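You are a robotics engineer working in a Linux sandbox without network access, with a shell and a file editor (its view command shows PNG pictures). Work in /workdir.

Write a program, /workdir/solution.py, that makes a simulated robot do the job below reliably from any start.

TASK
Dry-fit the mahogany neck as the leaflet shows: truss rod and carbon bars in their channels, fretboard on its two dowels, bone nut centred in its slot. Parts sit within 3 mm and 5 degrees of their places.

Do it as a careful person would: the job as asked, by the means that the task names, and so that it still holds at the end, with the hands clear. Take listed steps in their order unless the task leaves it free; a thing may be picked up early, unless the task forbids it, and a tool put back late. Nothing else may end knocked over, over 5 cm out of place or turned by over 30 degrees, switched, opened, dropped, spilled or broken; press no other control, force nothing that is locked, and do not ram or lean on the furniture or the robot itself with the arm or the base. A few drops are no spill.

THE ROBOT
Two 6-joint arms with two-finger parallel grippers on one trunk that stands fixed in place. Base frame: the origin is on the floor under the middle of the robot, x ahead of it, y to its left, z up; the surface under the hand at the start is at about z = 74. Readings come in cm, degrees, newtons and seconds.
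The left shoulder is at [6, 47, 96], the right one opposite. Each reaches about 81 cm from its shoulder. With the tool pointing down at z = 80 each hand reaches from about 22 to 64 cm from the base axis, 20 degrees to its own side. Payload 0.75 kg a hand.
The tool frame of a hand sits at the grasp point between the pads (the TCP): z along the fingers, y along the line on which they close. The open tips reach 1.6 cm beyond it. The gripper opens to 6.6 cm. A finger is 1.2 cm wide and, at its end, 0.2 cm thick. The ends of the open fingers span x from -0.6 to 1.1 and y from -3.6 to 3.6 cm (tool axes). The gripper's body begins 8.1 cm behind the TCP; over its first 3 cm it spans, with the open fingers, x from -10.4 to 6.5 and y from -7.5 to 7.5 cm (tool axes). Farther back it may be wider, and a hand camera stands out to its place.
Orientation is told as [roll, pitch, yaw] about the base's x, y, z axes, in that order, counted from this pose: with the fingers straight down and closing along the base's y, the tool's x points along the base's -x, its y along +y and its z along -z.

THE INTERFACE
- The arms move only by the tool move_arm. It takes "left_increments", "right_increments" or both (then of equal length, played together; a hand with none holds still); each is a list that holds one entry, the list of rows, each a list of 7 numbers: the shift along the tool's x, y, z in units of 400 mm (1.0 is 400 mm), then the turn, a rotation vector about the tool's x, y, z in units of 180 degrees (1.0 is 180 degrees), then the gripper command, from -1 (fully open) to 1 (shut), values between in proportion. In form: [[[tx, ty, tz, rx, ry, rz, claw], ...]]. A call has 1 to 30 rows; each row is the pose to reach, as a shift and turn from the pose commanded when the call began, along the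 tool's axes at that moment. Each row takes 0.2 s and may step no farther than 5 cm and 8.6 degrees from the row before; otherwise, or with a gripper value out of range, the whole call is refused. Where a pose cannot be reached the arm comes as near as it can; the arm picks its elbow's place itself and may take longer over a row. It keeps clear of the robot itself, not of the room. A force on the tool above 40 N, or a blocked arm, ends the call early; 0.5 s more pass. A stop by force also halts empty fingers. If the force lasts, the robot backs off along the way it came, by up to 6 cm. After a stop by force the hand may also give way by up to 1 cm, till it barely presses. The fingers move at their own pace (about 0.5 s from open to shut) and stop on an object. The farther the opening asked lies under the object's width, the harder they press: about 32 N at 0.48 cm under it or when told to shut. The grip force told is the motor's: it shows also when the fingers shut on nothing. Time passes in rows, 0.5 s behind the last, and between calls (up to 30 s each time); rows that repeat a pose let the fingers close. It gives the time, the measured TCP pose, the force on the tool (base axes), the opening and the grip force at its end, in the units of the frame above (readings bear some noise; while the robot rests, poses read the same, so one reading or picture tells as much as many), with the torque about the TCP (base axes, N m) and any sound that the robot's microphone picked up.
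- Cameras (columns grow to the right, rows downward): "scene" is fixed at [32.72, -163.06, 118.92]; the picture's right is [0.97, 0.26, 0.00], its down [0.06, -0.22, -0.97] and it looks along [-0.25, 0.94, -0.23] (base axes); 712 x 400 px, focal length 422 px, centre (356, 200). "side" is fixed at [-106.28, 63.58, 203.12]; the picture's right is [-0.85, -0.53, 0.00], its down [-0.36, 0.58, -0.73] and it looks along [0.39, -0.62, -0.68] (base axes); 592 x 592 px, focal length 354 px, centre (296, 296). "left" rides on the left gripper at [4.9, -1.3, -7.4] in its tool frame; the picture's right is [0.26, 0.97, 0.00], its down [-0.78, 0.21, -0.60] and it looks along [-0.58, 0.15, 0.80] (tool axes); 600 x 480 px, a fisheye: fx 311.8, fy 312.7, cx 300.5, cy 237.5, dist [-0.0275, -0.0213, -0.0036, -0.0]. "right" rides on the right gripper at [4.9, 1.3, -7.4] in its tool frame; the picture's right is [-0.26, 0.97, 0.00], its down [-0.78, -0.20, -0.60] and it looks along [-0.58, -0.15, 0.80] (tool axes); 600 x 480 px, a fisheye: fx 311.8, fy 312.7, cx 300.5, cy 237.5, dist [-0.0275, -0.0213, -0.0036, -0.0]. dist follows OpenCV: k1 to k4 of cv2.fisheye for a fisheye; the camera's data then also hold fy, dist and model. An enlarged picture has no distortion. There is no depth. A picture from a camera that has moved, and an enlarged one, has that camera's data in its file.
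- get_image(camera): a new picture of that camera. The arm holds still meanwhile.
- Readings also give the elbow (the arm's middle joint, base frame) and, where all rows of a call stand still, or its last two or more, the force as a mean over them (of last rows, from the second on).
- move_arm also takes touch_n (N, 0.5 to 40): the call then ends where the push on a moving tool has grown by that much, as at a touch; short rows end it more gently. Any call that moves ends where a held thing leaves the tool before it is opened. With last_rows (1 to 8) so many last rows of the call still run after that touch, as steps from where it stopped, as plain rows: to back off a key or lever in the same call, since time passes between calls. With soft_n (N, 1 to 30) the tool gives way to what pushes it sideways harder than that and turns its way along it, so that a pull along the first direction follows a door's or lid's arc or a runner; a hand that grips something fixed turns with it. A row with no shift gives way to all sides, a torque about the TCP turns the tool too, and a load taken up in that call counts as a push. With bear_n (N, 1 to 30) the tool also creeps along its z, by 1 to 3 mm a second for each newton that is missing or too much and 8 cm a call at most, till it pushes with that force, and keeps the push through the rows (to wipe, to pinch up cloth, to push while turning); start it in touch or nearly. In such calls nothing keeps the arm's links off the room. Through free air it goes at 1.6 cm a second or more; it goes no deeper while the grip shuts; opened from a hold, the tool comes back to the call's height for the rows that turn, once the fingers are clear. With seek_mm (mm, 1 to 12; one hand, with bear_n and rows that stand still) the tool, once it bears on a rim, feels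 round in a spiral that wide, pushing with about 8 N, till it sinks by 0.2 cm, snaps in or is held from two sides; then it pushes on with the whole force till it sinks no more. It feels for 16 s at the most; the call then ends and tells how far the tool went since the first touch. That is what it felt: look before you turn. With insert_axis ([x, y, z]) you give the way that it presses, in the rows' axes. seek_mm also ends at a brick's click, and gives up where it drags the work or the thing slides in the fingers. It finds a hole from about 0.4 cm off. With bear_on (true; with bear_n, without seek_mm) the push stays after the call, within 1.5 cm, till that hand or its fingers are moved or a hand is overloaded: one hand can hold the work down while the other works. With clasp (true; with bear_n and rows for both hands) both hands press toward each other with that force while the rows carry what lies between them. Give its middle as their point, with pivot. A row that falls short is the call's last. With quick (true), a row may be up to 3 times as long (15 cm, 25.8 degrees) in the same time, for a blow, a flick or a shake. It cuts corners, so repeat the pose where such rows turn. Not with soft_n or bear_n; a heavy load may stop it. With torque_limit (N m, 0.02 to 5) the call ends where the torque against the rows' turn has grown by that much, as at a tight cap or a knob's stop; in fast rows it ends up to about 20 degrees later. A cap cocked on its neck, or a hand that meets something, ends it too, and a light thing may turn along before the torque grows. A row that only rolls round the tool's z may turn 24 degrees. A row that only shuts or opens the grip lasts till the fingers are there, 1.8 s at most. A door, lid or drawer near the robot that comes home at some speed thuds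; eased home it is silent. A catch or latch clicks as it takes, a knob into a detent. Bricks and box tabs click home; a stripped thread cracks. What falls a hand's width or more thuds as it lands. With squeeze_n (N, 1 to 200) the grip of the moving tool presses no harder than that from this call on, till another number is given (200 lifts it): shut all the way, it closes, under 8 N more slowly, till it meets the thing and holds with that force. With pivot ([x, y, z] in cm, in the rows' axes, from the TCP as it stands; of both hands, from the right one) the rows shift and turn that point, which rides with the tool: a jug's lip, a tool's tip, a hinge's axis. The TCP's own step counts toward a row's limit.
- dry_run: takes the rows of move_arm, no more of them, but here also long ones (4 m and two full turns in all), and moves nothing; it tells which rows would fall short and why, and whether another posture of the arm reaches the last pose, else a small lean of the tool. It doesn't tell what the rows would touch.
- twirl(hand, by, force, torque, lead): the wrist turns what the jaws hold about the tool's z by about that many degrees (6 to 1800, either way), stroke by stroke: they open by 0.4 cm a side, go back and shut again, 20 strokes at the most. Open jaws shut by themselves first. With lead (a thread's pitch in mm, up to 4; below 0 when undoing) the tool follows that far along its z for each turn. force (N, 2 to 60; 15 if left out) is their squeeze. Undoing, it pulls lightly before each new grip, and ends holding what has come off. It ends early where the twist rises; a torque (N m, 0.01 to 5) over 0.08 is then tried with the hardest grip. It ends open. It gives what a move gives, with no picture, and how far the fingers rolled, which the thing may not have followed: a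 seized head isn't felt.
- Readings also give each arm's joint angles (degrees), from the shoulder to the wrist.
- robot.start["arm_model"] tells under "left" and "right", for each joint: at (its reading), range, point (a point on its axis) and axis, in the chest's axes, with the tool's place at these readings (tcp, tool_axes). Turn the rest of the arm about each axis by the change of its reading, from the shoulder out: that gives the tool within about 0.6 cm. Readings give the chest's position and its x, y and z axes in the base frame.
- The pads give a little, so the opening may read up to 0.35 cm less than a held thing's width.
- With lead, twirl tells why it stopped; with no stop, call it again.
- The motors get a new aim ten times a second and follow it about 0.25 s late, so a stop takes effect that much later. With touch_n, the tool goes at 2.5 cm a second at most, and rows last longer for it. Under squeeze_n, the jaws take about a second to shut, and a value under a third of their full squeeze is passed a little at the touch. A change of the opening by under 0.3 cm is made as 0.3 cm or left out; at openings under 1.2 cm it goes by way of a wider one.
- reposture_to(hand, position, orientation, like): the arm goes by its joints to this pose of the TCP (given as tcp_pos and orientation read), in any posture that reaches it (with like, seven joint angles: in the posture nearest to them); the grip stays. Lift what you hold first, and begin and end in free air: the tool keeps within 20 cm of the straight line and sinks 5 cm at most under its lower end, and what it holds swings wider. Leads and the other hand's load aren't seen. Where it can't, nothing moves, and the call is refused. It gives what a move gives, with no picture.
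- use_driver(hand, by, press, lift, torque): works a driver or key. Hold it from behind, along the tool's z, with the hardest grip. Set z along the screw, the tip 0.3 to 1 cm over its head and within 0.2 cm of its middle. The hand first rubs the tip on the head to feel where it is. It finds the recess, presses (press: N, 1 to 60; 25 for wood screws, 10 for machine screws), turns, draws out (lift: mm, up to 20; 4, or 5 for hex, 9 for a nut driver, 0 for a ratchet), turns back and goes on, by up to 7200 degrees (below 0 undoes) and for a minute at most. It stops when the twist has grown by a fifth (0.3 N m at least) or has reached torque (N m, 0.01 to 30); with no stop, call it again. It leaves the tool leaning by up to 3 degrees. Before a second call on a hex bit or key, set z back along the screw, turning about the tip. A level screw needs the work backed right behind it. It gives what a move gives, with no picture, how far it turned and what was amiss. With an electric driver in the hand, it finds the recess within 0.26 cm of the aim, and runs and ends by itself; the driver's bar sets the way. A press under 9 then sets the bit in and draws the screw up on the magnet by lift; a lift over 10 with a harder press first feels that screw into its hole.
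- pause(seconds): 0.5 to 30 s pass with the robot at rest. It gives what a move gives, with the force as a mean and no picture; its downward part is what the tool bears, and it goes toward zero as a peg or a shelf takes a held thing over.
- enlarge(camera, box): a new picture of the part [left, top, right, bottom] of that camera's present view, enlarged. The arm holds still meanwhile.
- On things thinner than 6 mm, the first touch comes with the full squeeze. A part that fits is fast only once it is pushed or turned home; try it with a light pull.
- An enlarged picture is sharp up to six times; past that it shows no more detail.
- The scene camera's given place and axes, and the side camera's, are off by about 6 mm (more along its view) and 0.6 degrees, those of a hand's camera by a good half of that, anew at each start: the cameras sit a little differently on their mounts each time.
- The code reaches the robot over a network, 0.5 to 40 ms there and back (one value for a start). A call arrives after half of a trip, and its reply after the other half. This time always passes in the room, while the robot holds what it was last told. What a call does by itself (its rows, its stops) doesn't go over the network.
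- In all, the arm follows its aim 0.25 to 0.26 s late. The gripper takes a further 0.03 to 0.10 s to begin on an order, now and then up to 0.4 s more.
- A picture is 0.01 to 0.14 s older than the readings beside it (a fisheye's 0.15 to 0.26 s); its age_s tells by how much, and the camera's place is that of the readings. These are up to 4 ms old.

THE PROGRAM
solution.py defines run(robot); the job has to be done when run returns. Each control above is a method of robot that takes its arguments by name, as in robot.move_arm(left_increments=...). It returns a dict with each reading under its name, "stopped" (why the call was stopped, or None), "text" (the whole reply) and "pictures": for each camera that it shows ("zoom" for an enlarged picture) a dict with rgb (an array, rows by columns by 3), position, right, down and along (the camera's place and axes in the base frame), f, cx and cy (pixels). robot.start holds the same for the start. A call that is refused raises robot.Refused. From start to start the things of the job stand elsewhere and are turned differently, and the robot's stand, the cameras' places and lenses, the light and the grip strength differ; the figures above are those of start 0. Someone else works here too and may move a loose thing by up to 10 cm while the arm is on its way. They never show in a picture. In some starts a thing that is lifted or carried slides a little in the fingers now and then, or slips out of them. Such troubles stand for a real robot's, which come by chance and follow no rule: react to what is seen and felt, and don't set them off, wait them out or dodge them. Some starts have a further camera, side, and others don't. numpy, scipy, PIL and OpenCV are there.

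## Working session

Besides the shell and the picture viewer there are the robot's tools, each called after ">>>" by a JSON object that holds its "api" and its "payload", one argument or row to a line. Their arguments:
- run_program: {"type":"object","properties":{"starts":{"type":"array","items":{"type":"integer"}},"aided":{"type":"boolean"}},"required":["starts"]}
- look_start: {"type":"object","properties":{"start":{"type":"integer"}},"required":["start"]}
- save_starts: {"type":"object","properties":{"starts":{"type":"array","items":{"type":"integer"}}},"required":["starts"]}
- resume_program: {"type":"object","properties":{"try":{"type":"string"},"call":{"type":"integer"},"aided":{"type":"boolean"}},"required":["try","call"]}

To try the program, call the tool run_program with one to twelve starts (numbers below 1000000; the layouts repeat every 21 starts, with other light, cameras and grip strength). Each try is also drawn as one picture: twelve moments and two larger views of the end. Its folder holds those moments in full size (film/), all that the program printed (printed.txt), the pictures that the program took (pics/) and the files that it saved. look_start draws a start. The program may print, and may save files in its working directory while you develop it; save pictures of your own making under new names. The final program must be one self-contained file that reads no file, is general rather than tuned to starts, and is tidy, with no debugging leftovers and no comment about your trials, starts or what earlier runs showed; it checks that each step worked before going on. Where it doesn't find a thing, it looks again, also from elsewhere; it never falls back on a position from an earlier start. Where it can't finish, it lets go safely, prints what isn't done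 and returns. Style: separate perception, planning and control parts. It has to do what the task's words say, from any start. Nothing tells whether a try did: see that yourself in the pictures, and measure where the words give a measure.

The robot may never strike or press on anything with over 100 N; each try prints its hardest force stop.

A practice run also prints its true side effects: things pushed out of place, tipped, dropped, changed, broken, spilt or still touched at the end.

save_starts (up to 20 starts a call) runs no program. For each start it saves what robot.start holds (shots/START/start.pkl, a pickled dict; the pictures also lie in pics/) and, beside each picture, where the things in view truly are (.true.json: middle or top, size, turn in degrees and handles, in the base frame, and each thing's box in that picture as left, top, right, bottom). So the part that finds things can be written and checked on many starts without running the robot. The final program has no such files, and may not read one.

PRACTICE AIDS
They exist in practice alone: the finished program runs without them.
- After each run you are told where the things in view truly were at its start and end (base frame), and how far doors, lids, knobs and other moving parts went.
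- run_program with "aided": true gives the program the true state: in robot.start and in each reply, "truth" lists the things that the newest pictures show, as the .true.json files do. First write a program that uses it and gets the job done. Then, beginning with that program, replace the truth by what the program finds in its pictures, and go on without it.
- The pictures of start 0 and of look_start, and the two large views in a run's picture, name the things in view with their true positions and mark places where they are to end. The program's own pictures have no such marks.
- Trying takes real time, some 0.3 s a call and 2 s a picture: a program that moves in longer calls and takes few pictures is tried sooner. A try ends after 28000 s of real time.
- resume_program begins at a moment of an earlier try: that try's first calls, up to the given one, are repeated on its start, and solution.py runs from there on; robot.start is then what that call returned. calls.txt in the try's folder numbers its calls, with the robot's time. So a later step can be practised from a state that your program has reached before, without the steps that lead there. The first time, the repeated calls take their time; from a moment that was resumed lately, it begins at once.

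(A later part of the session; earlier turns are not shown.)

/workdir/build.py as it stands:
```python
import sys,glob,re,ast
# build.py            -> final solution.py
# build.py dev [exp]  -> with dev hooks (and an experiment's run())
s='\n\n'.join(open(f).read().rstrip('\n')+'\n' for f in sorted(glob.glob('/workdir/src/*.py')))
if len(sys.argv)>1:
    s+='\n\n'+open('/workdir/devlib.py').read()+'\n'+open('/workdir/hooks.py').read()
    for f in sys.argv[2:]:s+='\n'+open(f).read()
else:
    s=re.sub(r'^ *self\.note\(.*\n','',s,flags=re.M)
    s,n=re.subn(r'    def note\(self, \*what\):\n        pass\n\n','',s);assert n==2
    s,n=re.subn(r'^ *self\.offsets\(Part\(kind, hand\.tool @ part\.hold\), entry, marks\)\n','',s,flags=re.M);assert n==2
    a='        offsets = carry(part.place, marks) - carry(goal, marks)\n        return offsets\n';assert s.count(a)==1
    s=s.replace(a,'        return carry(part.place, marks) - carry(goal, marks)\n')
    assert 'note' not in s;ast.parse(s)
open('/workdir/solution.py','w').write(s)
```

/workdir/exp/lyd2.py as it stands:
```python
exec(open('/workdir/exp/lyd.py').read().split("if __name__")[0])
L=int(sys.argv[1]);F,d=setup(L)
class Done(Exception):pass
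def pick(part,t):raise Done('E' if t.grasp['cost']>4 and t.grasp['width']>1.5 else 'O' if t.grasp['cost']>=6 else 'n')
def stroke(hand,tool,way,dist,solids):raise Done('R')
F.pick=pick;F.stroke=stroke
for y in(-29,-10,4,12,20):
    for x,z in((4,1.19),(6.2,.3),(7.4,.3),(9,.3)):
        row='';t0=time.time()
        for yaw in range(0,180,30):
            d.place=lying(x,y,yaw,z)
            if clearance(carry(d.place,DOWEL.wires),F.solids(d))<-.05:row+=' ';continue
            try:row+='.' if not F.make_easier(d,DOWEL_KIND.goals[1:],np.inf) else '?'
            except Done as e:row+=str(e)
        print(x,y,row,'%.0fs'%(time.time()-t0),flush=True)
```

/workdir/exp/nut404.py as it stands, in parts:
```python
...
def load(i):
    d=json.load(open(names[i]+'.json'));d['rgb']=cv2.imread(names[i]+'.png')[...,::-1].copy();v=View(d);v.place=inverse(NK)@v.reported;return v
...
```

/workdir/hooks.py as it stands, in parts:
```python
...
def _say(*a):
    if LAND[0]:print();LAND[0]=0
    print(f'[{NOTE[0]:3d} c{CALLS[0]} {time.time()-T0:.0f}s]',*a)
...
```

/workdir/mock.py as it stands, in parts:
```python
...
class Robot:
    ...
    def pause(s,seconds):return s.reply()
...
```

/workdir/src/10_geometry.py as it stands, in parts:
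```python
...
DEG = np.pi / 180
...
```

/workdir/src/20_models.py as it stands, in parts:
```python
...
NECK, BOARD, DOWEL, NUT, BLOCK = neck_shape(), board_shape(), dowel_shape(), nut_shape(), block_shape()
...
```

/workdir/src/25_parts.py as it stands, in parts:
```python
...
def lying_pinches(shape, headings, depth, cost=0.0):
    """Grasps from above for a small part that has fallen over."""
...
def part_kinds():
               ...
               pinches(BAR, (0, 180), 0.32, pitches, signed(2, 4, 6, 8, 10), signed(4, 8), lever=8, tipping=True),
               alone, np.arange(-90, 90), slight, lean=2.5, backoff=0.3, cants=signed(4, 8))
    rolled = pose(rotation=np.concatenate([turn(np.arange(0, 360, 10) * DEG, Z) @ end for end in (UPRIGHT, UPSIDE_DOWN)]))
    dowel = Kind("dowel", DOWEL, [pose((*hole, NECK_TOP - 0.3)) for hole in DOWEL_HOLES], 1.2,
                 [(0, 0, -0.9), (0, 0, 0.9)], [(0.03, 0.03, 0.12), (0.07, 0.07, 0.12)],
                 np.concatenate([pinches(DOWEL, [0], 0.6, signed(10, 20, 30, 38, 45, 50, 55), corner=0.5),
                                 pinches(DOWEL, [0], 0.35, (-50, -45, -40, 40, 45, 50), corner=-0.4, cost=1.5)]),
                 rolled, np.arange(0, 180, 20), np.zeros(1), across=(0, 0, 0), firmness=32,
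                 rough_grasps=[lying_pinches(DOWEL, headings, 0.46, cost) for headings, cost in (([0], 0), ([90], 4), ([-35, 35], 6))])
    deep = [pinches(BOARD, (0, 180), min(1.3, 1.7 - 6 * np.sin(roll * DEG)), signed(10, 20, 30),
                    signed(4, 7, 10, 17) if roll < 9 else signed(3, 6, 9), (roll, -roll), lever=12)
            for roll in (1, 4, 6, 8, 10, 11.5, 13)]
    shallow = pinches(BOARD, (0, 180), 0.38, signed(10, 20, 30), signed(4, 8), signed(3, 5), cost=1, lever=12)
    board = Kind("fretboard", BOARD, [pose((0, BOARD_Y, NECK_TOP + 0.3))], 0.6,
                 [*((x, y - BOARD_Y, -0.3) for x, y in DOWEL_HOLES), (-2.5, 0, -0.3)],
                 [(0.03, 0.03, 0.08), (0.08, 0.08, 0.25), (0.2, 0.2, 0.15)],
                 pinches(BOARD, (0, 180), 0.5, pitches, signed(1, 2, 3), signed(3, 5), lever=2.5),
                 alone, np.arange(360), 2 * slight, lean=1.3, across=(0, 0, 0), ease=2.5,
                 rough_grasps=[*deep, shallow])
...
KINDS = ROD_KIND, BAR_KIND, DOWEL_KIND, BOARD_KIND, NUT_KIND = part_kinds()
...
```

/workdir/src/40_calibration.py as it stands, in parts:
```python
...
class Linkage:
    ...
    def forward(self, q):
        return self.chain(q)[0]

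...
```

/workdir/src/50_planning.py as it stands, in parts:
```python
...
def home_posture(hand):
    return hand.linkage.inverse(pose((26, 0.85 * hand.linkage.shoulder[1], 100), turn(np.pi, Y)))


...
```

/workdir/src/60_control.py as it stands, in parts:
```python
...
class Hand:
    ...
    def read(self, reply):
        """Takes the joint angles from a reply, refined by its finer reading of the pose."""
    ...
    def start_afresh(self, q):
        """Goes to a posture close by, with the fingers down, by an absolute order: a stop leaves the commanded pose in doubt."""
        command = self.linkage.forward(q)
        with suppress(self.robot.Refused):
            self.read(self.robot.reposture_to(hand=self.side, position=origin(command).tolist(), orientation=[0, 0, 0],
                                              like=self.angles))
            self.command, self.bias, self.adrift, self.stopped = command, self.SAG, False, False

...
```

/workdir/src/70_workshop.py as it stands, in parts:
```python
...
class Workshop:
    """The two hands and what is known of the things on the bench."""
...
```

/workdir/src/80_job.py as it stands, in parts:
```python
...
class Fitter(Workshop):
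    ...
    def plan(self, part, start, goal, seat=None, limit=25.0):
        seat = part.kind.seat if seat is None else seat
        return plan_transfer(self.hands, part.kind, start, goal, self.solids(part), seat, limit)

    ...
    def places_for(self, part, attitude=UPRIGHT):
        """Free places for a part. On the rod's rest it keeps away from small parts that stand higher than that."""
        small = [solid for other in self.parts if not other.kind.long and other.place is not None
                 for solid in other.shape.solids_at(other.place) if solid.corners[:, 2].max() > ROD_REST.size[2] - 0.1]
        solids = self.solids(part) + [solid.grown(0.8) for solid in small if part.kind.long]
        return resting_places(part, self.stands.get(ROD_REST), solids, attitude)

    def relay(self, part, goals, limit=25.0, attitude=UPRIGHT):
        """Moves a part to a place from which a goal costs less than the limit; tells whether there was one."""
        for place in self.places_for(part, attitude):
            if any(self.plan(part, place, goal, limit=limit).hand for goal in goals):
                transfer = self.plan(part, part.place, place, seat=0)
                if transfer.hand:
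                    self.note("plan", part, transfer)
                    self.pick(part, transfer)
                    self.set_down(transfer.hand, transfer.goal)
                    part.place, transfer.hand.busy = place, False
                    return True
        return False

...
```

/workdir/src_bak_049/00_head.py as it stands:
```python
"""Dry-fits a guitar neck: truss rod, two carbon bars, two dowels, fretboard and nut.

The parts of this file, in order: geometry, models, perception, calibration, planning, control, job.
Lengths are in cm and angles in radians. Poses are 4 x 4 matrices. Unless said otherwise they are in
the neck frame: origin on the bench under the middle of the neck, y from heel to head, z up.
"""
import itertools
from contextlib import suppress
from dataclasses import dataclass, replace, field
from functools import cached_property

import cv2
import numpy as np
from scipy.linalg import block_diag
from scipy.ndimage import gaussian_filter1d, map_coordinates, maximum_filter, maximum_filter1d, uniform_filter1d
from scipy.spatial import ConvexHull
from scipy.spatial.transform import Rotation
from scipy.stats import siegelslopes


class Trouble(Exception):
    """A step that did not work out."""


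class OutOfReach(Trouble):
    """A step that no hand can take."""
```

```bash
cd /workdir && cat src/60_control.py; cat src/00_head.py; ls runs | tail -30; cat runs/050_start407/printed.txt; nproc
```

```text
# ======================================================================================================
# Control: moves a hand in spite of its soft, sticky joints, and takes its pictures
# ======================================================================================================
class Hand:
    """One arm with its gripper and camera. Each joint has some play from friction, a sag, and a stiffness in N cm."""
    PLAY = np.array([0.22, 0.75, 0.4, 0.2, 0.12, 0.25]) * DEG
    SAG = np.array([0, -0.55, 0.2, 0, -0.2, 0]) * DEG
    STIFFNESS = np.array([10, 28, 23, 3, 11, 2]) * 1000.0

    def __init__(self, robot, side):
        start = robot.start
        self.robot, self.side = robot, side
        self.linkage = Linkage(start["arm_model"][side], np.array(start["chest position"]))
        self.calibration = Calibration(self.linkage, np.eye(4))
        self.read(start)
        self.command = self.linkage.forward(self.q)
        self.claw = -1.0
        self.bias, self.adrift, self.stopped = self.SAG, False, False
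        self.held, self.busy, self.partner = None, False, None
        self.told_mount = inverse(self.command) @ View(start["pictures"][side]).reported
        self.mount = self.told_mount

    def read(self, reply):
        """Takes the joint angles from a reply, refined by its finer reading of the pose."""
        side = self.side
        self.angles = list(reply[f"{side}_joint angles"])
        q = np.array(self.angles)[JOINTS] * DEG * self.linkage.signs
        turned = Rotation.from_euler("xyz", reply[f"{side}_orientation"], degrees=True).as_matrix()
        told, tool = pose(reply[f"{side}_tcp_pos"], turned @ np.diag([-1.0, 1, -1])), self.linkage.forward(q)
        weights = 1 / spread(0.008, 0.04)
        slopes = np.vstack([self.linkage.jacobian(q) * weights[:, None], np.eye(6) * weights[-1]])
        misses = np.r_[twist_between(tool, told, origin(tool)) * weights, np.zeros(6)]
        self.q = q + np.linalg.lstsq(slopes, misses, rcond=None)[0]
        self.opening = reply[f"{side}_grip_width"]

    @property
    def tool(self):
        return self.calibration.tool(self.q)

    def send(self, commands, claws=None, **limit):
        """Plays commanded poses (base frame), with rows put in where a step would be too long.

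        The elbow always stays a little bent. A stop is a setback, unless a limit on the force is given.
        """
        rows, last = [], self.command
        q = self.linkage.inverse(np.array([last, *commands]))
        commands = self.linkage.forward(bent(q[1:], min(17 * DEG, q[0, 2])))
        for command, claw in zip(commands, [self.claw] * len(commands) if claws is None else claws):
            rows += [(step, claw) for step in between(last, command, 4.5, 8 * DEG)]
            last = command
        for first in range(0, len(rows), 30):
            poses, grips = zip(*rows[first:first + 30])
            steps = inverse(self.command) @ np.array(poses)
            table = np.column_stack([origin(steps) / 40, rotvec(steps[:, :3, :3]) / np.pi, grips])
            try:
                reply = self.robot.move_arm(**{f"{self.side}_increments": [table.tolist()]}, **limit)
            except self.robot.Refused as refusal:
                raise Trouble(f"the {self.side} arm refuses a move: {refusal}") from refusal
            self.command, self.claw = poses[-1], grips[-1]
            self.read(reply)
            self.partner.read(reply)
            halt = reply["stopped"] or next((key for key in reply if "out of reach" in key), None)
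            if halt:
                self.note("halt", self, reply)
                self.command, self.adrift, self.stopped = self.linkage.forward(self.q), True, True
                if limit:
                    return
                raise Trouble(f"the {self.side} arm stopped: {halt}")

    def follow(self, path, free=True):
        """Moves through joint readings, leading each joint by its sag and its friction."""
        commands, last, heading = [], self.q, np.zeros(6)
        for q in path:
            heading = np.clip(heading + (q - last) / (0.15 * DEG), -1, 1)
            commands.append(bent(q + self.bias + heading * self.PLAY, 18 * DEG))
            last = q
        self.send(self.linkage.forward(np.array(commands)))
        if free and self.adrift:
            self.command, self.adrift = self.linkage.forward(commands[-1] + self.q - path[-1]), False
        elif free:
            self.bias = self.bias + np.clip(path[-1] - self.q, -DEG, DEG) * 0.7

    def start_afresh(self, q):
        """Goes to a posture close by, with the fingers down, by an absolute order: a stop leaves the commanded pose in doubt."""
        command = self.linkage.forward(q)
        with suppress(self.robot.Refused):
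            self.read(self.robot.reposture_to(hand=self.side, position=origin(command).tolist(), orientation=[0, 0, 0],
                                              like=self.angles))
            self.command, self.bias, self.adrift, self.stopped = command, self.SAG, False, False

    def glide(self, goal, step=1.5, pivot=None, free=True):
        """Moves the tool in a straight line."""
        self.follow(self.calibration.joints(between(self.tool, goal, step, 4 * DEG, pivot)), free)

    def rise(self, height, up=Z):
        """Draws the tool back in a straight line, slowly at first, as far as the arm can follow."""
        steps = np.minimum(np.cumsum(np.minimum(0.15 * 2.0 ** np.arange(16), 1.5)), height)
        path = self.calibration.joints(shifted(self.tool, np.outer(np.unique(steps), up)))
        self.follow(path, free=False)

    def nudge(self, shifts, **limit):
        """Plays plain shifts from the present command; unlike turns, they leave the wrist's joints at rest."""
        self.send(shifted(self.command, np.array(shifts) @ self.calibration.mounting()[:3, :3]), **limit)

    def slide(self, shift):
        """Nudges the tool on till it has truly moved by a small shift."""
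        goal, way = origin(self.tool) + shift, unit(shift)
        for _ in range(5 + int(norm(shift) / 0.2)):
            rest = (goal - origin(self.tool)) @ way
            if rest < 0.06:
                return
            self.nudge(np.outer((0.5, 1), min(rest, 0.25) * way))

    def push(self, depth, force):
        """Goes straight down, by no more than the depth, till it pushes with the force."""
        self.nudge(np.outer(np.linspace(0, depth, 26)[1:], -Z), touch_n=force)

    def sink(self, spot, depth, across, sway, most, gate=0.0):
        """Wiggles a spot of the tool down from free air by a depth, and returns how far it got.

        While it sticks, the push grows up to the most, but only once it has sunk past the gate. Soft joints would turn
        a plain shift into a slanting push, so each one is led by as much as it gives under a straight one, and what
        drift is left is steered against.
        """
        axes, linkage = self.calibration.mounting()[:3, :3], self.linkage
        lever = (spot - origin(self.tool)) @ axes
        give = linkage.jacobian(self.q).T @ np.r_[-Z, np.cross(lever, -Z)] / self.STIFFNESS
        local, aim, force = point(inverse(self.tool), spot), self.command, 0.0
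        self.nudge(np.outer(np.arange(1, 6) * 0.1, -Z))
        sunk, steering = spot[2] - point(self.tool, local)[2], 0 * Z
        while sunk < depth - 0.1 and force <= (most if sunk > gate else 3):
            drift = (point(self.tool, local) - spot) * (1, 1, 0)
            steering = np.clip(steering - 0.7 * (drift - np.clip(drift, -0.05, 0.05)), -0.4, 0.4)
            loaded = linkage.forward(linkage.inverse(shifted(aim, (steering - sunk * Z) @ axes)) + force * give)
            self.send(shifted(loaded, wiggle(across, min(0.3, depth - sunk + 0.05), sway) @ axes), touch_n=40)
            before, sunk = sunk, spot[2] - point(self.tool, local)[2]
            self.note("sank", force, point(self.tool, local) - spot)
            force += (sunk < before + 0.06 or sunk <= gate) * (3 + 0.3 * force)
        self.send([shifted(aim, (steering - sunk * Z) @ axes)] * 2)
        return sunk

    def settle(self, marks, targets, slack, up=Z, tries=36, first=1):
        """Lands again and again in the same way, correcting its aim ever less, till points of the tool meet their targets."""
        back = self.calibration.mounting()[:3, :3].T
        aside = back.T @ np.cross(Z, unit(origin(self.command) - self.linkage.shoulder))
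        path = np.array([rise * up - off * aside for rise, off in
                         ((1.2, 0.1), (2.4, 0.6), (2.4, 0.6), (1.6, 0.3), (0.8, 0), (0.4, 0), (0.2, 0), (0, 0))])
        last = np.zeros(6)
        for attempt in range(tries):
            tool = self.tool
            misses = (targets - carry(tool, marks)) / slack
            self.note("land", attempt, misses * slack)
            if attempt >= first and abs(misses).max() < 1 + 0.07 * attempt:
                return
            slopes = point_slopes(carry(tool, marks) - origin(tool)) / np.ravel(slack)[:, None]
            damping = np.diag(spread(1.0, 0.25) ** -2)
            twist = np.linalg.solve(slopes.T @ slopes + damping, slopes.T @ misses.ravel())
            far = abs(misses * slack).max() > 0.7 and (slopes @ twist) @ (slopes @ last) > 0
            twist = last = twist * (1 if attempt < 2 or far else max(0.3, 1 / attempt))
            aim = twisted(self.command, (twist.reshape(2, 3) @ back.T).ravel(), origin(self.command))
            self.send(shifted(aim, path @ back.T))
        raise Trouble(f"the {self.side} hand does not come to its place")

    def note(self, *what):
        pass

    def rest(self):
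        self.send([self.command] * 2)

    def grip(self, opening):
        claw = float(np.clip(1 - 2 * opening / FULL_OPENING, -1, 1))
        if claw != self.claw:
            self.send([self.command] * 4, [claw] * 4)

    def picture(self, box=None):
        """A view, placed by the calibration; with a box, an enlarged one."""
        reply = self.robot.enlarge(camera=self.side, box=box) if box else self.robot.get_image(camera=self.side)
        view = View(reply["pictures"]["zoom" if box else self.side])
        view.q = self.q = self.linkage.inverse(view.reported @ inverse(self.told_mount))
        view.fingers = [solid.at(inverse(self.mount)) for solid in finger_solids(self.opening)]
        view.place = self.calibration.tool(view.q) @ self.mount
        return view

    def zoom(self, wide, spot, radius):
        """Enlarges the part of the wide view that shows so many cm around a spot."""
        half = float(np.clip(radius * wide.focal / norm(spot - wide.eye), 50, 150))
        centre = np.clip(wide.pixels(spot), half, (wide.width - half, wide.height - half))
        return self.picture([*map(float, centre - half), *map(float, centre + half)])
"""Dry-fits a guitar neck: truss rod, two carbon bars, two dowels, fretboard and nut.

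This file holds, in order: geometry, models, parts, perception, calibration, planning, control, workshop, job.
Lengths are in cm and angles in radians. Poses are 4 x 4 matrices. Unless said otherwise they are in
the neck frame: origin on the bench under the middle of the neck, y from heel to head, z up.
"""
import itertools
from contextlib import suppress
from dataclasses import dataclass, replace, field
from functools import cached_property

import cv2
import numpy as np
from scipy.linalg import block_diag
from scipy.ndimage import gaussian_filter1d, map_coordinates, maximum_filter, maximum_filter1d, uniform_filter1d
from scipy.spatial import ConvexHull
from scipy.spatial.transform import Rotation
from scipy.stats import siegelslopes


class Trouble(Exception):
    """A step that did not work out."""


class OutOfReach(Trouble):
    """A step that no hand can take."""
044_start217
044_start238
045_start210
045_start211
045_start212
045_start214
045_start215
045_start216
045_start218
045_start220
045_start232
045_start259
045_start280
045_start301
046_start211
047_start211
048_start280
049_start280
050_start400
050_start401
050_start402
050_start403
050_start404
050_start405
050_start406
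050_start407
050_start408
050_start409
050_start410
050_start411
Setback: the right hand has lost its part.
Setback: the dowel is out of reach.
Setback: the dowel is out of reach.
Setback: the dowel is out of reach.
Setback: the dowel is out of reach.
Setback: the dowel is out of reach.
Setback: the dowel is out of reach.
Setback: the dowel is out of reach.
Setback: the dowel is out of reach.
Setback: the dowel is out of reach.
Setback: the dowel is out of reach.
Setback: the dowel is out of reach.
Not fitted: dowel, fretboard, nut.
2
```

```bash
cd /workdir && export OPENBLAS_NUM_THREADS=1 && cat > /tmp/e5.py <<'EOF'
p='/workdir/src/80_job.py';s=open(p).read()
a='''        for place in self.places_for(part, attitude):
            if any(self.plan(part, place, goal, limit=limit).hand for goal in goals):
'''
b='''        can_grip = part.kind.long or self.plan(part, part.place, part.place, seat=0, limit=50).hand
        for place in self.places_for(part, attitude) if can_grip else ():
            if any(self.plan(part, place, goal, limit=limit).hand for goal in goals):
'''
assert s.count(a)==1;open(p,'w').write(s.replace(a,b))
p='/workdir/src/25_parts.py';s=open(p).read()
a='''                 rough_grasps=[lying_pinches(DOWEL, headings, 0.46, cost) for headings, cost in (([0], 0), ([90], 4), ([-35, 35], 6))])
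'''
b='''                 rough_grasps=[lying_pinches(DOWEL, headings, 0.46, cost)
                               for headings, cost in (([0], 0), ([90], 4), ([-35, 35], 6))])
'''
assert s.count(a)==1;open(p,'w').write(s.replace(a,b))
EOF
python3 /tmp/e5.py && (timeout 500 python3 exp/lyd2.py 8 > /tmp/l8.txt 2>&1 & timeout 500 python3 exp/lyd2.py 2 > /tmp/l2.txt 2>&1; wait; paste /tmp/l8.txt /tmp/l2.txt)
```

```text
4 -29 nR...R 26s	4 -29 n..... 25s
6.2 -29 nnnnnn 110s	6.2 -29 ...... 12s
7.4 -29 nnnnnn 111s	7.4 -29 ...... 13s
9 -29 nnnnnn 98s	9 -29 ...... 11s
4 -10 nORERO 60s	4 -10 nORERO 51s
6.2 -10 nnnnnn 80s	6.2 -10 nORERO 49s
	7.4 -10 ...... 7s
	9 -10        0s
	4 4 ...... 6s
	6.2 4 ..  .. 3s
	7.4 4 ..   . 2s
	9 4        0s
	4 12    ..  1s
	6.2 12 ...... 1s
	7.4 12 ...... 1s
	9 12 ...... 1s
	4 20    .   0s
	6.2 20 ...... 1s
	7.4 20 ...... 1s
	9 20 ...... 1s
```

```bash
cd /workdir && ls runs/050_start407 runs/050_start407/pics | head -30; grep -n "" runs/050_start407/calls.txt | sed -n '535,590p' | cut -c1-150
```

```text
runs/050_start407:
calls.txt
film
film.png
pics
printed.txt
solution.py

runs/050_start407/pics:
000_left.json
000_left.png
000_right.json
000_right.png
000_scene.json
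000_scene.png
000_side.json
000_side.png
005_right.json
005_right.png
006_zoom.json
006_zoom.png
007_zoom.json
007_zoom.png
008_right.json
008_right.png
012_right.json
012_right.png
013_zoom.json
013_zoom.png
014_zoom.json
535:535 788.6 s get_image
536:536 788.6 s enlarge
537:537 793.5 s move_arm
538:538 799.6 s move_arm
539:539 803.4 s move_arm
540:540 810.0 s move_arm
541:541 810.7 s move_arm
542:542 811.6 s move_arm
543:543 811.6 s get_image
544:544 811.6 s enlarge
545:545 814.6 s move_arm
546:546 815.5 s move_arm
547:547 815.6 s get_image
548:548 815.6 s enlarge
549:549 815.9 s get_image
550:550 816.0 s enlarge
551:551 817.4 s move_arm
552:552 819.5 s move_arm
553:553 821.6 s move_arm
554:554 823.7 s move_arm
555:555 825.9 s move_arm
556:556 828.0 s move_arm
557:557 830.1 s move_arm
558:558 831.4 s move_arm
559:559 833.5 s move_arm
560:560 835.7 s move_arm
561:561 837.8 s move_arm
562:562 839.9 s move_arm
563:563 842.0 s move_arm
564:564 844.1 s move_arm
565:565 846.2 s move_arm
566:566 848.4 s move_arm
567:567 850.5 s move_arm
568:568 852.6 s move_arm
569:569 854.7 s move_arm
570:570 856.8 s move_arm
571:571 859.0 s move_arm
572:572 861.1 s move_arm
573:573 863.2 s move_arm
574:574 864.5 s move_arm
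575:575 866.4 s move_arm
576:576 871.0 s move_arm
577:577 872.7 s move_arm
578:578 873.4 s move_arm
579:579 876.9 s move_arm
580:580 877.9 s move_arm
581:581 882.4 s move_arm
582:582 883.3 s move_arm
583:583 883.4 s get_image
584:584 885.0 s move_arm
585:585 886.0 s move_arm
586:586 886.0 s get_image
587:587 886.0 s enlarge
588:588 886.0 s enlarge
589:589 889.1 s move_arm
590:590 890.0 s move_arm
```

```bash
cd /workdir && cmp solution.py final_050.py.txt && echo "solution is the 050 build"; grep -n "can_grip" src/80_job.py; cat devlib.py | head -40; ls shots/407 shots/404; ls exp
```

```text
solution is the 050 build
473:        can_grip = part.kind.long or self.plan(part, part.place, part.place, seat=0, limit=50).hand
474:        for place in self.places_for(part, attitude) if can_grip else ():
np.set_printoptions(precision=3,suppress=True,linewidth=190)
def dot_at(im,u,col,r=1.2):
    if np.all(abs(u)<5000):cv2.circle(im,tuple(int(v) for v in np.round(u*16)),int(r*16),col,-1,cv2.LINE_AA,4)
def canvas(view):return np.ascontiguousarray(view.picture['rgb'][...,::-1]).copy()
def draw(view,shape,place,im=None,reach=.06):
    im=canvas(view) if im is None else im
    m=match_edges(view,shape,place,reach)
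    if not len(m.points):return im
    ok=m.found&(abs(m.misses(place))<3*np.hypot(.4*m.pixel,.012))
    for u,k in zip(view.pixels(carry(place,m.points)),ok):dot_at(im,u,(0,255,0) if k else(255,0,255),1.3)
    return im
def wire(view,solids,im=None,col=(0,255,255)):
    im=canvas(view) if im is None else im
    for s in solids:
        for u in view.pixels(s.wires(.15)):dot_at(im,u,col,.7)
    return im
def sheet(ims,cols=4,size=400,out='/workdir/v/a.png'):
    o=[]
    for i in ims:
        s=size/max(i.shape[:2]);i=cv2.resize(i,None,fx=s,fy=s,interpolation=cv2.INTER_AREA if s<1 else cv2.INTER_CUBIC);o.append(i)
    h=max(i.shape[0] for i in o);w=max(i.shape[1] for i in o)
    o=[cv2.copyMakeBorder(i,0,h-i.shape[0],0,w-i.shape[1],0) for i in o]
    while len(o)%cols:o.append(o[0]*0)
    cv2.imwrite(out,np.vstack([np.hstack(o[k:k+cols]) for k in range(0,len(o),cols)]))
def label(im,t):
    cv2.putText(im,t,(4,22),0,.7,(0,0,0),4);cv2.putText(im,t,(4,22),0,.7,(0,255,255),1);return im
def tw(t):return np.r_[t[:3],t[3:]/DEG]
def load_survey(d):
    S=pickle.load(open(glob.glob(f'/workdir/runs/{d}*/survey.pkl')[0],'rb'));V=[]
    for e in S['views']:
        v=View(e['picture']);vars(v).update(e);v.fingers=[Solid(c) for c in e['fingers']];V.append(v)
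    return S,V
def part_ortho(V,place,xs,ys,z,cell,maxres=.06):
    import warnings;warnings.simplefilter('ignore')
    G0=plane_grid(xs,ys,z,cell);GG=carry(place,G0.reshape(-1,3)).reshape(G0.shape);out=[];FF=[finger_free(v) for v in V]
    for k in range(0,GG.shape[1],200):
        G=GG[:,k:k+200];st=[np.full(G.shape,np.nan,np.float32)]
        C=G[::5,::5]
        for v,ff in zip(V,FF):
            res=norm(C-v.eye)/v.focal/(unit(v.eye-C)@place[:3,2])
shots/404:
pics
start.pkl

shots/407:
pics
start.pkl
arm_fit.py
ba.pkl
ba.py
base.py
cal.py
dbgtouch.py
dow.py
dow2.py
dow3.py
drag.py
drops.py
drops.txt
dry.py
dw.py
e1.py
e10.py
e2.py
e20.py
e3.py
e4.py
e5.py
e6.py
e7.py
e8.py
e9.py
far.py
farb.py
fing.pkl
fing.py
front.py
geo.py
hov.py
hov2.py
idb.py
infl.py
l7.py
l7b.py
l7c.py
land.py
lay.py
layouts.json
lyd.py
lyd2.py
lyrod.py
lyrod2.py
m1.py
mklay.py
nut.py
nut404.py
play.py
probe.py
prs.py
q1.py
q2.py
q3.py
q4.py
q5.py
q6.py
rake.py
roll.py
skip.py
st1.py
st2.py
st3.py
stiff.py
stiff2.py
sunk.py
surv.py
sync.py
t.py
t154.py
tboard.py
tilt.py
tlean.py
top.py
ttint.py
vis.py
```

```bash
cd /workdir && cat > exp/fresh.py <<'EOF'
# dev: resume a final-build run with parked hands. resume.txt: "START NKINDS_DONE"
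def _resume(text):
    st,n=text.split();n=int(n)
    def init(self,robot):
        now=robot.start;robot.start=pickle.load(open(f'/workdir/shots/{st}/start.pkl','rb'));_init(self,robot)
        r=robot.pause(seconds=.5)
        for h in self.hands:
            h.read(r);h.command=h.linkage.forward(h.q);_say('resume',h.side,(h.q/DEG).round(),(home_posture(h)/DEG).round(),h.opening)
        for h in self.hands:h.start_afresh(home_posture(h))
        for k in KINDS[:n]:
            for p,g in zip([p for p in self.parts if p.kind is k],k.goals):p.place=p.goal=g
    Workshop.__init__=init
EOF
cat runs/050_start404/printed.txt; wc -l runs/050_start404/calls.txt; sed -n '1325,1365p' runs/050_start404/calls.txt | awk '{printf "%s:%s(%s) ",$1,$4,$2}'; echo; head -c 600 exp/nut404.py; ls runs/050_start404/pics | tail -5
```

```text
Setback: the nut does not go in.
Setback: the nut does not go in.
Setback: the nut does not go in.
Setback: the nut is not seated.
Setback: the nut is not seated.
Setback: the nut does not go in.
Setback: the nut is not where it should be.
Setback: the nut does not go in.
Setback: the nut is not where it should be.
All parts are seated.
5292 runs/050_start404/calls.txt
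1325:get_image(2128.1) 1326:enlarge(2128.1) 1327:move_arm(2134.8) 1328:move_arm(2136.0) 1329:move_arm(2136.9) 1330:get_image(2136.9) 1331:enlarge(2136.9) 1332:get_image(2137.2) 1333:move_arm(2140.4) 1334:move_arm(2141.4) 1335:move_arm(2142.4) 1336:move_arm(2143.7) 1337:move_arm(2147.2) 1338:move_arm(2153.9) 1339:move_arm(2154.8) 1340:move_arm(2155.7) 1341:get_image(2155.7) 1342:enlarge(2155.7) 1343:move_arm(2161.8) 1344:move_arm(2162.7) 1345:get_image(2162.7) 1346:enlarge(2162.7) 1347:get_image(2162.8) 1348:move_arm(2163.8) 1349:move_arm(2165.9) 1350:move_arm(2168.0) 1351:move_arm(2170.0) 1352:move_arm(2171.3) 1353:move_arm(2172.8) 1354:move_arm(2174.3) 1355:move_arm(2180.9) 1356:move_arm(2183.5) 1357:move_arm(2185.2) 1358:move_arm(2185.9) 1359:move_arm(2190.8) 1360:move_arm(2191.7) 1361:move_arm(2196.9) 1362:move_arm(2197.8) 1363:get_image(2197.8) 1364:move_arm(2199.3) 1365:move_arm(2200.2) 
import glob,json,sys
for _f in sorted(glob.glob('/workdir/src/*.py')):exec(compile(open(_f).read(),_f,'exec'))
np.set_printoptions(precision=2,suppress=True,linewidth=200)
RUN=sys.argv[1];NK=pose((58,-15.4,74));D=f'/workdir/runs/{RUN}/pics/'
names={int(p.split('/')[-1].split('_')[0]):p[:-5] for p in glob.glob(D+'*.json')}
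def load(i):
    d=json.load(open(names[i]+'.json'));d['rgb']=cv2.imread(names[i]+'.png')[...,::-1].copy();v=View(d);v.place=inverse(NK)@v.reported;return v
idx=sorted(names)
def side(i):return names[i].split('_')[-1]
lo,hi=int(sys.argv[2]),int(sys.argv[3])
BS=BOARD.solids_at995_zoom.png
996_zoom.json
996_zoom.png
999_left.json
999_left.png
```

```bash
cd /workdir && echo "407 2" > resume.txt && python3 build.py dev exp/fresh.py && python3 -c "import ast;ast.parse(open('solution.py').read())"
```

```text
(no output)
```

>>> {"api": "resume_program", "payload": {
  "try": "050_start407",
  "call": 580
}}

```text
start 407: the program ran to its end; ended at 2218 s after 926 calls; force stops 0; side effects: none; picture: runs/052_start407/film.png
truly, at the start (base frame, cm): blue truss rod middle [41.3, -20.0, 75.8], turned -89.0 degrees; carbon bar middle [32.9, -20.1, 75.7], turned -89.0 degrees; carbon bar middle [37.1, -20.0, 75.7], turned -89.0 degrees; dotted fretboard middle [66.0, -16.6, 75.7], turned -92.0 degrees; black dowel middle [44.8, 1.2, 74.9], turned -15.0 degrees; bone top nut middle [31.6, 16.6, 74.6], turned -66.0 degrees; dowel block middle [37.0, 11.2, 75.0], turned -101.0 degrees; rod rest middle [37.1, -20.0, 74.8], turned -89.0 degrees; mahogany neck middle [53.0, -15.4, 76.0], turned -90.0 degrees; gold speed knob middle [37.7, -57.3, 76.5], turned 90.0 degrees; gold speed knob middle [43.5, -57.3, 76.5], turned 90.0 degrees; brown pickup box lid flap middle [49.5, 31.2, 74.1], turned to 0.0 degrees (shut 90.0, open 0.0); tailpiece stud middle [54.5, -57.5, 76.3], turned 90.0 degrees; fretboard rest middle [66.0, -16.6, 74.7], turned -92.0 degrees; cream switch tip middle [43.5, -62.5, 77.0], turned 90.0 degrees; gold speed knob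 middle [37.7, -62.5, 76.5], turned 90.0 degrees
truly, at the end (base frame, cm): blue truss rod middle [52.9, -25.8, 76.6], turned -90.0 degrees; carbon bar middle [51.8, -24.0, 76.7], turned -90.0 degrees; carbon bar middle [54.1, -23.9, 76.7], turned -90.0 degrees; dotted fretboard middle [66.0, -16.6, 75.7], turned -92.0 degrees; bone top nut middle [31.6, 16.6, 74.6], turned -66.0 degrees; brown pickup box right lid wing middle [38.3, 40.7, 74.1], turned to 0.0 degrees (shut 90.0, open 0.0); brown pickup box right back ear middle [37.2, 51.4, 74.1], turned to 0.0 degrees (shut 90.0, open 0.0); gold speed knob middle [37.7, -57.3, 76.5], turned 90.0 degrees; rod rest middle [37.0, -20.1, 74.8], turned -89.0 degrees; gold speed knob middle [43.5, -57.3, 76.5], turned 90.0 degrees; brown pickup box lid middle [49.5, 41.0, 74.1], turned to 0.0 degrees (shut 90.0, open 0.0); brown pickup box right side middle [37.2, 62.2, 74.1], turned to 0.0 degrees (shut 90.0, open 0.0); brown pickup box lid flap middle [49.5, 31.2, 74.1], turned to 0.0 degrees (shut 90.0, open 0.0); brown pickup box back wall middle [49.5, 51.3, 74.1], turned to -0.0 degrees (shut 90.0, open 0.0); thumbwheel post middle [49.3, -57.5, 76.5], turned 90.0 degrees; dowel block middle [37.0, 11.2, 75.0], turned -101.0 degrees
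truly, parts that move: brown pickup box lid flap turns from 90 (shut) to 0 (open) degrees: 0 at the start, 0 to 0 on the way, 0 at the end; brown pickup box right lid wing turns from 90 (shut) to 0 (open) degrees: 0 at the start, 0 to 0 on the way, 0 at the end; brown pickup box right back ear turns from 90 (shut) to 0 (open) degrees: 0 at the start, 0 to 0 on the way, 0 at the end; brown pickup box lid turns from 90 (shut) to 0 (open) degrees: 0 at the start, 0 to 0 on the way, 0 at the end; brown pickup box right side turns from 90 (shut) to 0 (open) degrees: 0 at the start, 0 to 0 on the way, 0 at the end; brown pickup box back wall turns from 90 (shut) to 0 (open) degrees: -0 at the start, -0 to -0 on the way, -0 at the end; brown pickup box left lid wing turns from 90 (shut) to 0 (open) degrees: 0 at the start, 0 to 0 on the way, 0 at the end; brown pickup box left back ear turns from 90 (shut) to 0 (open) degrees: 0 at the start, 0 to 0 on the way, 0 at the end
```

```bash
cd /workdir; grep -vE "^\[[^]]*\]   (look|first)" runs/052_start407/out.txt | cut -c1-210 | head -120
```

```text
[  0 c1 462s] resume right [ 19. -29. 127.   0.  80.  19.] [ 19. -27. 127.  -0.  80.  19.] 6.55
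[  0 c1 462s] resume left [-19. -27. 128.   0.  79. -19.] [-19. -27. 127.   0.  80. -19.] 6.6
[  1 c9 466s] mount [0.14 -0.06 -0.37][0.1 0.1 -0.2] ((0, 0, 0), np.float64(0.9090909090909091))
[ 13 c69 514s] mount [0.38 -0.22 -0.67][0.2 0 -0.2] ((0, 0, 0), np.float64(0.9772727272727273))
[ 25 c121 581s]   cand fretboard 1.69 q0.87/2300 (13.08 -1.20 1.53) y-1.5 p0.1 r0.0 
[ 26 c121 581s] found fretboard (13.08 -1.20 1.53) y-1.5 p0.1 r0.0
[ 27 c121 594s]   cand nut 1.73 q0.87/212 (-21.48 32.17 0.67) y23.8 p0.2 r-2.0 
[ 30 c130 611s] inspect nut sup 0.86/300 x 0.67/73 (-21.49 32.20 0.81) y23.6 p-0.2 r-0.1 d  w 6.60 
[ 31 c130 611s] found nut (-21.49 32.20 0.81) y23.6 p-0.2 r-0.1
[ 32 c130 616s]   cand dowel 1.85 q0.97/246 (7.40 11.98 0.22) y40.1 p85.7 r-2.7 
[ 35 c140 626s] inspect dowel sup 0.86/132 x 0.91/44 (7.34 11.94 0.30) y-25.2 p89.1 r0.4 d  w 6.55 
[ 36 c140 626s] found dowel (7.34 11.94 0.30) y-25.2 p89.1 r0.4
[ 37 c140 630s]   cand dowel 0.96 q0.49/167 (7.23 11.76 0.93) y41.1 p-0.0 r-17.4 
[ 40 c149 639s] inspect dowel sup 0.52/109 x 0.59/39 (7.27 11.38 1.08) y38.9 p-4.7 r-4.5 d  w 6.55 
[ 41 c149 639s]   cand dowel 0.89 q0.37/153 (7.37 12.46 0.79) y39.0 p-4.2 r0.4 
[ 44 c158 645s] inspect dowel sup 0.26/105 x 0.31/36 (7.24 12.50 1.01) y43.0 p-0.3 r-5.9 d  w 6.55 
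[ 45 c158 645s]   cand dowel 0.87 q0.45/204 (1.22 -29.20 4.02) y39.7 p-0.5 r-1.9 
[ 48 c168 656s] inspect dowel sup 0.24/120 x 0.44/48 (1.30 -29.16 4.36) y35.9 p-0.4 r5.5 d  w 6.55 
[ 49 c168 656s] found dowel None
[ 50 c168 656s] plan dowel NONE
Setback: the dowel is out of reach.
[ 69 c273 777s]   cand fretboard 1.72 q0.87/2164 (13.06 -1.18 1.43) y-1.6 p0.0 r0.0 
[ 70 c273 777s] found fretboard (13.06 -1.18 1.43) y-1.6 p0.0 r0.0
[ 71 c273 789s]   cand nut 1.77 q0.90/181 (-21.55 32.20 0.77) y23.8 p0.4 r-2.8 
[ 74 c282 807s] inspect nut sup 0.83/300 x 0.60/73 (-21.58 32.19 0.78) y23.6 p-0.5 r0.1 d  w 6.60 
[ 75 c282 807s] found nut (-21.58 32.19 0.78) y23.6 p-0.5 r0.1
[ 76 c282 812s]   cand dowel 1.82 q0.95/225 (7.38 11.97 0.25) y154.7 p84.1 r-2.8 
[ 79 c292 822s] inspect dowel sup 0.87/132 x 0.84/44 (7.34 11.94 0.31) y-97.0 p89.0 r1.0 d  w 6.55 
[ 80 c292 822s] found dowel (7.34 11.94 0.31) y-97.0 p89.0 r1.0
[ 81 c292 826s]   cand dowel 1.11 q0.48/130 (7.20 12.17 0.91) y39.4 p-5.4 r-14.1 
[ 84 c301 834s] inspect dowel sup 0.36/66 x 0.58/31 (6.86 12.41 0.94) y34.9 p-17.5 r-26.7 d  w 6.55 
[ 85 c301 834s]   cand dowel 0.94 q0.49/170 (1.17 -29.10 4.01) y120.3 p-1.5 r7.8 
[ 88 c311 844s] inspect dowel sup 0.23/120 x 0.42/48 (1.28 -29.19 4.37) y122.1 p3.1 r-0.1 d  w 6.55 
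[ 89 c311 844s]   cand dowel 0.69 q0.25/114 (13.93 -8.52 2.20) y39.6 p-8.9 r-0.1 
[ 92 c321 854s] inspect dowel sup 0.24/45 x 0.27/26 (14.02 -8.65 1.29) y39.0 p-4.5 r-1.6 d  w 6.55 
[ 93 c321 854s] found dowel None
[ 94 c321 854s] plan dowel NONE
Setback: the dowel is out of reach.
[113 c426 967s]   cand fretboard 1.81 q0.83/2488 (13.10 -1.21 1.50) y-1.6 p0.0 r0.0 
[114 c426 967s] found fretboard (13.10 -1.21 1.50) y-1.6 p0.0 r0.0
[115 c426 981s]   cand nut 1.71 q0.87/211 (-21.54 32.16 0.74) y23.8 p-0.3 r-0.1 
[118 c436 1000s] inspect nut sup 0.85/300 x 0.64/73 (-21.55 32.18 0.83) y23.7 p-0.3 r-0.0 d  w 6.60 
[119 c436 1000s] found nut (-21.55 32.18 0.83) y23.7 p-0.3 r-0.0
[120 c436 1006s]   cand dowel 1.87 q0.96/227 (7.40 11.96 0.21) y-136.1 p86.8 r2.1 
[123 c446 1015s] inspect dowel sup 0.90/132 x 0.91/44 (7.35 11.94 0.30) y-70.8 p89.0 r1.0 d  w 6.55 
[124 c446 1015s] found dowel (7.35 11.94 0.30) y-70.8 p89.0 r1.0
[125 c446 1020s]   cand dowel 1.05 q0.54/159 (7.41 11.95 0.94) y42.7 p1.9 r0.5 
[128 c455 1028s] inspect dowel sup 0.55/105 x 0.67/39 (7.26 11.42 0.98) y40.4 p-5.9 r-3.3 d  w 6.55 
[129 c455 1028s]   cand dowel 1.04 q0.51/146 (7.41 12.23 0.94) y40.7 p3.9 r-0.5 
[132 c464 1035s] inspect dowel sup 0.25/104 x 0.33/36 (7.27 12.48 1.01) y37.1 p2.8 r-5.0 d  w 6.55 
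[133 c464 1035s]   cand dowel 1.00 q0.42/95 (13.73 -19.72 2.42) y40.2 p0.6 r-2.2 
[136 c475 1048s] inspect dowel sup 0.09/92 x 0.00/24 (13.72 -19.49 2.44) y40.6 p2.4 r-3.4 d  w 6.55 
[137 c475 1048s] found dowel None
[138 c475 1048s] plan dowel NONE
Setback: the dowel is out of reach.
[157 c579 1161s]   cand fretboard 1.70 q0.85/2823 (13.10 -1.20 1.50) y-1.7 p0.0 r0.0 
[158 c579 1161s] found fretboard (13.10 -1.20 1.50) y-1.7 p0.0 r0.0
[159 c579 1174s]   cand nut 1.72 q0.85/250 (-21.53 32.17 0.75) y23.8 p0.3 r0.8 
[162 c589 1193s] inspect nut sup 0.85/300 x 0.66/73 (-21.57 32.24 0.91) y23.7 p-0.2 r0.3 d  w 6.60 
[163 c589 1193s] found nut (-21.57 32.24 0.91) y23.7 p-0.2 r0.3
[164 c589 1198s]   cand dowel 1.88 q0.97/251 (7.41 11.97 0.22) y-162.8 p87.3 r0.7 
[167 c599 1208s] inspect dowel sup 0.83/132 x 0.77/44 (7.33 11.93 0.34) y-76.2 p89.0 r1.0 d  w 6.55 
[168 c599 1208s] found dowel (7.33 11.93 0.34) y-76.2 p89.0 r1.0
[169 c599 1213s]   cand dowel 1.02 q0.53/203 (7.36 12.41 0.91) y42.9 p10.1 r-11.9 
[172 c608 1221s] inspect dowel sup 0.38/69 x 0.57/35 (7.25 12.00 0.88) y45.1 p19.0 r-22.2 d  w 6.55 
[173 c608 1221s]   cand dowel 0.91 q0.43/156 (7.36 12.11 0.93) y41.3 p2.3 r-6.6 
[176 c617 1228s] inspect dowel sup 0.58/98 x 0.57/35 (7.28 11.79 0.91) y41.4 p8.5 r-14.0 d  w 6.55 
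[177 c617 1228s]   cand dowel 0.90 q0.45/159 (1.15 -29.11 4.10) y39.4 p-8.8 r0.9 
[180 c627 1238s] inspect dowel sup 0.24/120 x 0.38/48 (1.26 -29.09 4.35) y37.7 p-6.4 r6.7 d  w 6.55 
[181 c627 1238s] found dowel None
[182 c627 1239s] plan dowel NONE
Setback: the dowel is out of reach.
[201 c733 1347s]   cand fretboard 1.61 q0.86/2235 (13.08 -1.18 1.56) y-1.5 p0.0 r0.0 
[202 c733 1347s] found fretboard (13.08 -1.18 1.56) y-1.5 p0.0 r0.0
[203 c733 1359s]   cand nut 1.75 q0.84/238 (-21.51 32.18 0.67) y23.8 p0.1 r-2.3 
[206 c742 1378s] inspect nut sup 0.82/300 x 0.63/73 (-21.56 32.22 0.74) y23.6 p-0.5 r-0.4 d  w 6.60 
[207 c742 1378s] found nut (-21.56 32.22 0.74) y23.6 p-0.5 r-0.4
[208 c742 1381s]   cand dowel 1.87 q0.96/245 (7.40 11.97 0.23) y-171.6 p86.1 r0.3 
[211 c752 1392s] inspect dowel sup 0.90/132 x 0.89/44 (7.34 11.93 0.30) y-63.0 p88.6 r1.3 d  w 6.55 
[212 c752 1392s] found dowel (7.34 11.93 0.30) y-63.0 p88.6 r1.3
[213 c752 1396s]   cand dowel 0.88 q0.38/149 (7.35 12.50 0.91) y39.8 p-5.6 r1.4 
[216 c761 1403s] inspect dowel sup 0.26/105 x 0.28/36 (7.25 12.51 1.00) y39.2 p-1.1 r-5.0 d  w 6.55 
[217 c761 1403s]   cand dowel 0.88 q0.47/212 (1.16 -29.11 4.01) y39.7 p-6.5 r-0.3 
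[220 c771 1413s] inspect dowel sup 0.24/122 x 0.44/48 (1.26 -29.11 4.36) y38.9 p-5.5 r5.9 d  w 6.55 
[221 c771 1413s]   cand dowel 0.46 q0.23/164 (7.45 11.41 0.92) y41.1 p-0.9 r2.1 
[222 c771 1413s] found dowel None
[223 c771 1413s] plan dowel NONE
Setback: the dowel is out of reach.
[242 c874 1511s]   cand fretboard 1.75 q0.88/2222 (13.05 -1.18 1.43) y-1.6 p0.0 r0.0 
[243 c874 1511s] found fretboard (13.05 -1.18 1.43) y-1.6 p0.0 r0.0
[244 c874 1521s]   cand nut 1.75 q0.88/214 (-21.55 32.19 0.84) y23.5 p-0.5 r-2.0 
[247 c884 1539s] inspect nut sup 0.85/299 x 0.70/73 (-21.55 32.16 0.77) y23.6 p-0.4 r0.1 d  w 6.60 
[248 c884 1539s] found nut (-21.55 32.16 0.77) y23.6 p-0.4 r0.1
[249 c884 1543s]   cand dowel 1.77 q0.90/213 (7.39 11.98 0.24) y-146.0 p85.4 r2.4 
[252 c894 1552s] inspect dowel sup 0.93/132 x 0.86/44 (7.35 11.93 0.30) y-86.7 p84.0 r6.0 d  w 6.55 
[253 c894 1552s] found dowel (7.35 11.93 0.30) y-86.7 p84.0 r6.0
[254 c894 1556s]   cand dowel 1.15 q0.52/152 (7.37 12.04 0.86) y40.7 p0.1 r-4.6 
[257 c903 1563s] inspect dowel sup 0.56/99 x 0.59/34 (7.27 11.52 0.95) y41.3 p-3.1 r-5.5 d  w 6.55 
[258 c903 1563s]   cand dowel 0.81 q0.37/161 (7.37 11.59 0.91) y41.5 p1.8 r-4.4 
[261 c912 1570s] inspect dowel sup 0.53/108 x 0.68/40 (7.27 11.41 0.99) y48.4 p-5.9 r-1.8 d  w 6.55 
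[262 c912 1570s]   cand dowel 0.81 q0.37/103 (13.82 -13.80 2.45) y120.1 p-4.0 r4.3 
[265 c923 1581s] inspect dowel sup 0.10/98 x 0.00/26 (13.84 -13.80 2.45) y120.2 p-1.8 r3.0 d  w 6.55 
[266 c923 1581s] found dowel None
[267 c923 1582s] plan dowel NONE
Setback: the dowel is out of reach.
Not fitted: dowel, fretboard, nut.
[267 c926 1585s] END
```

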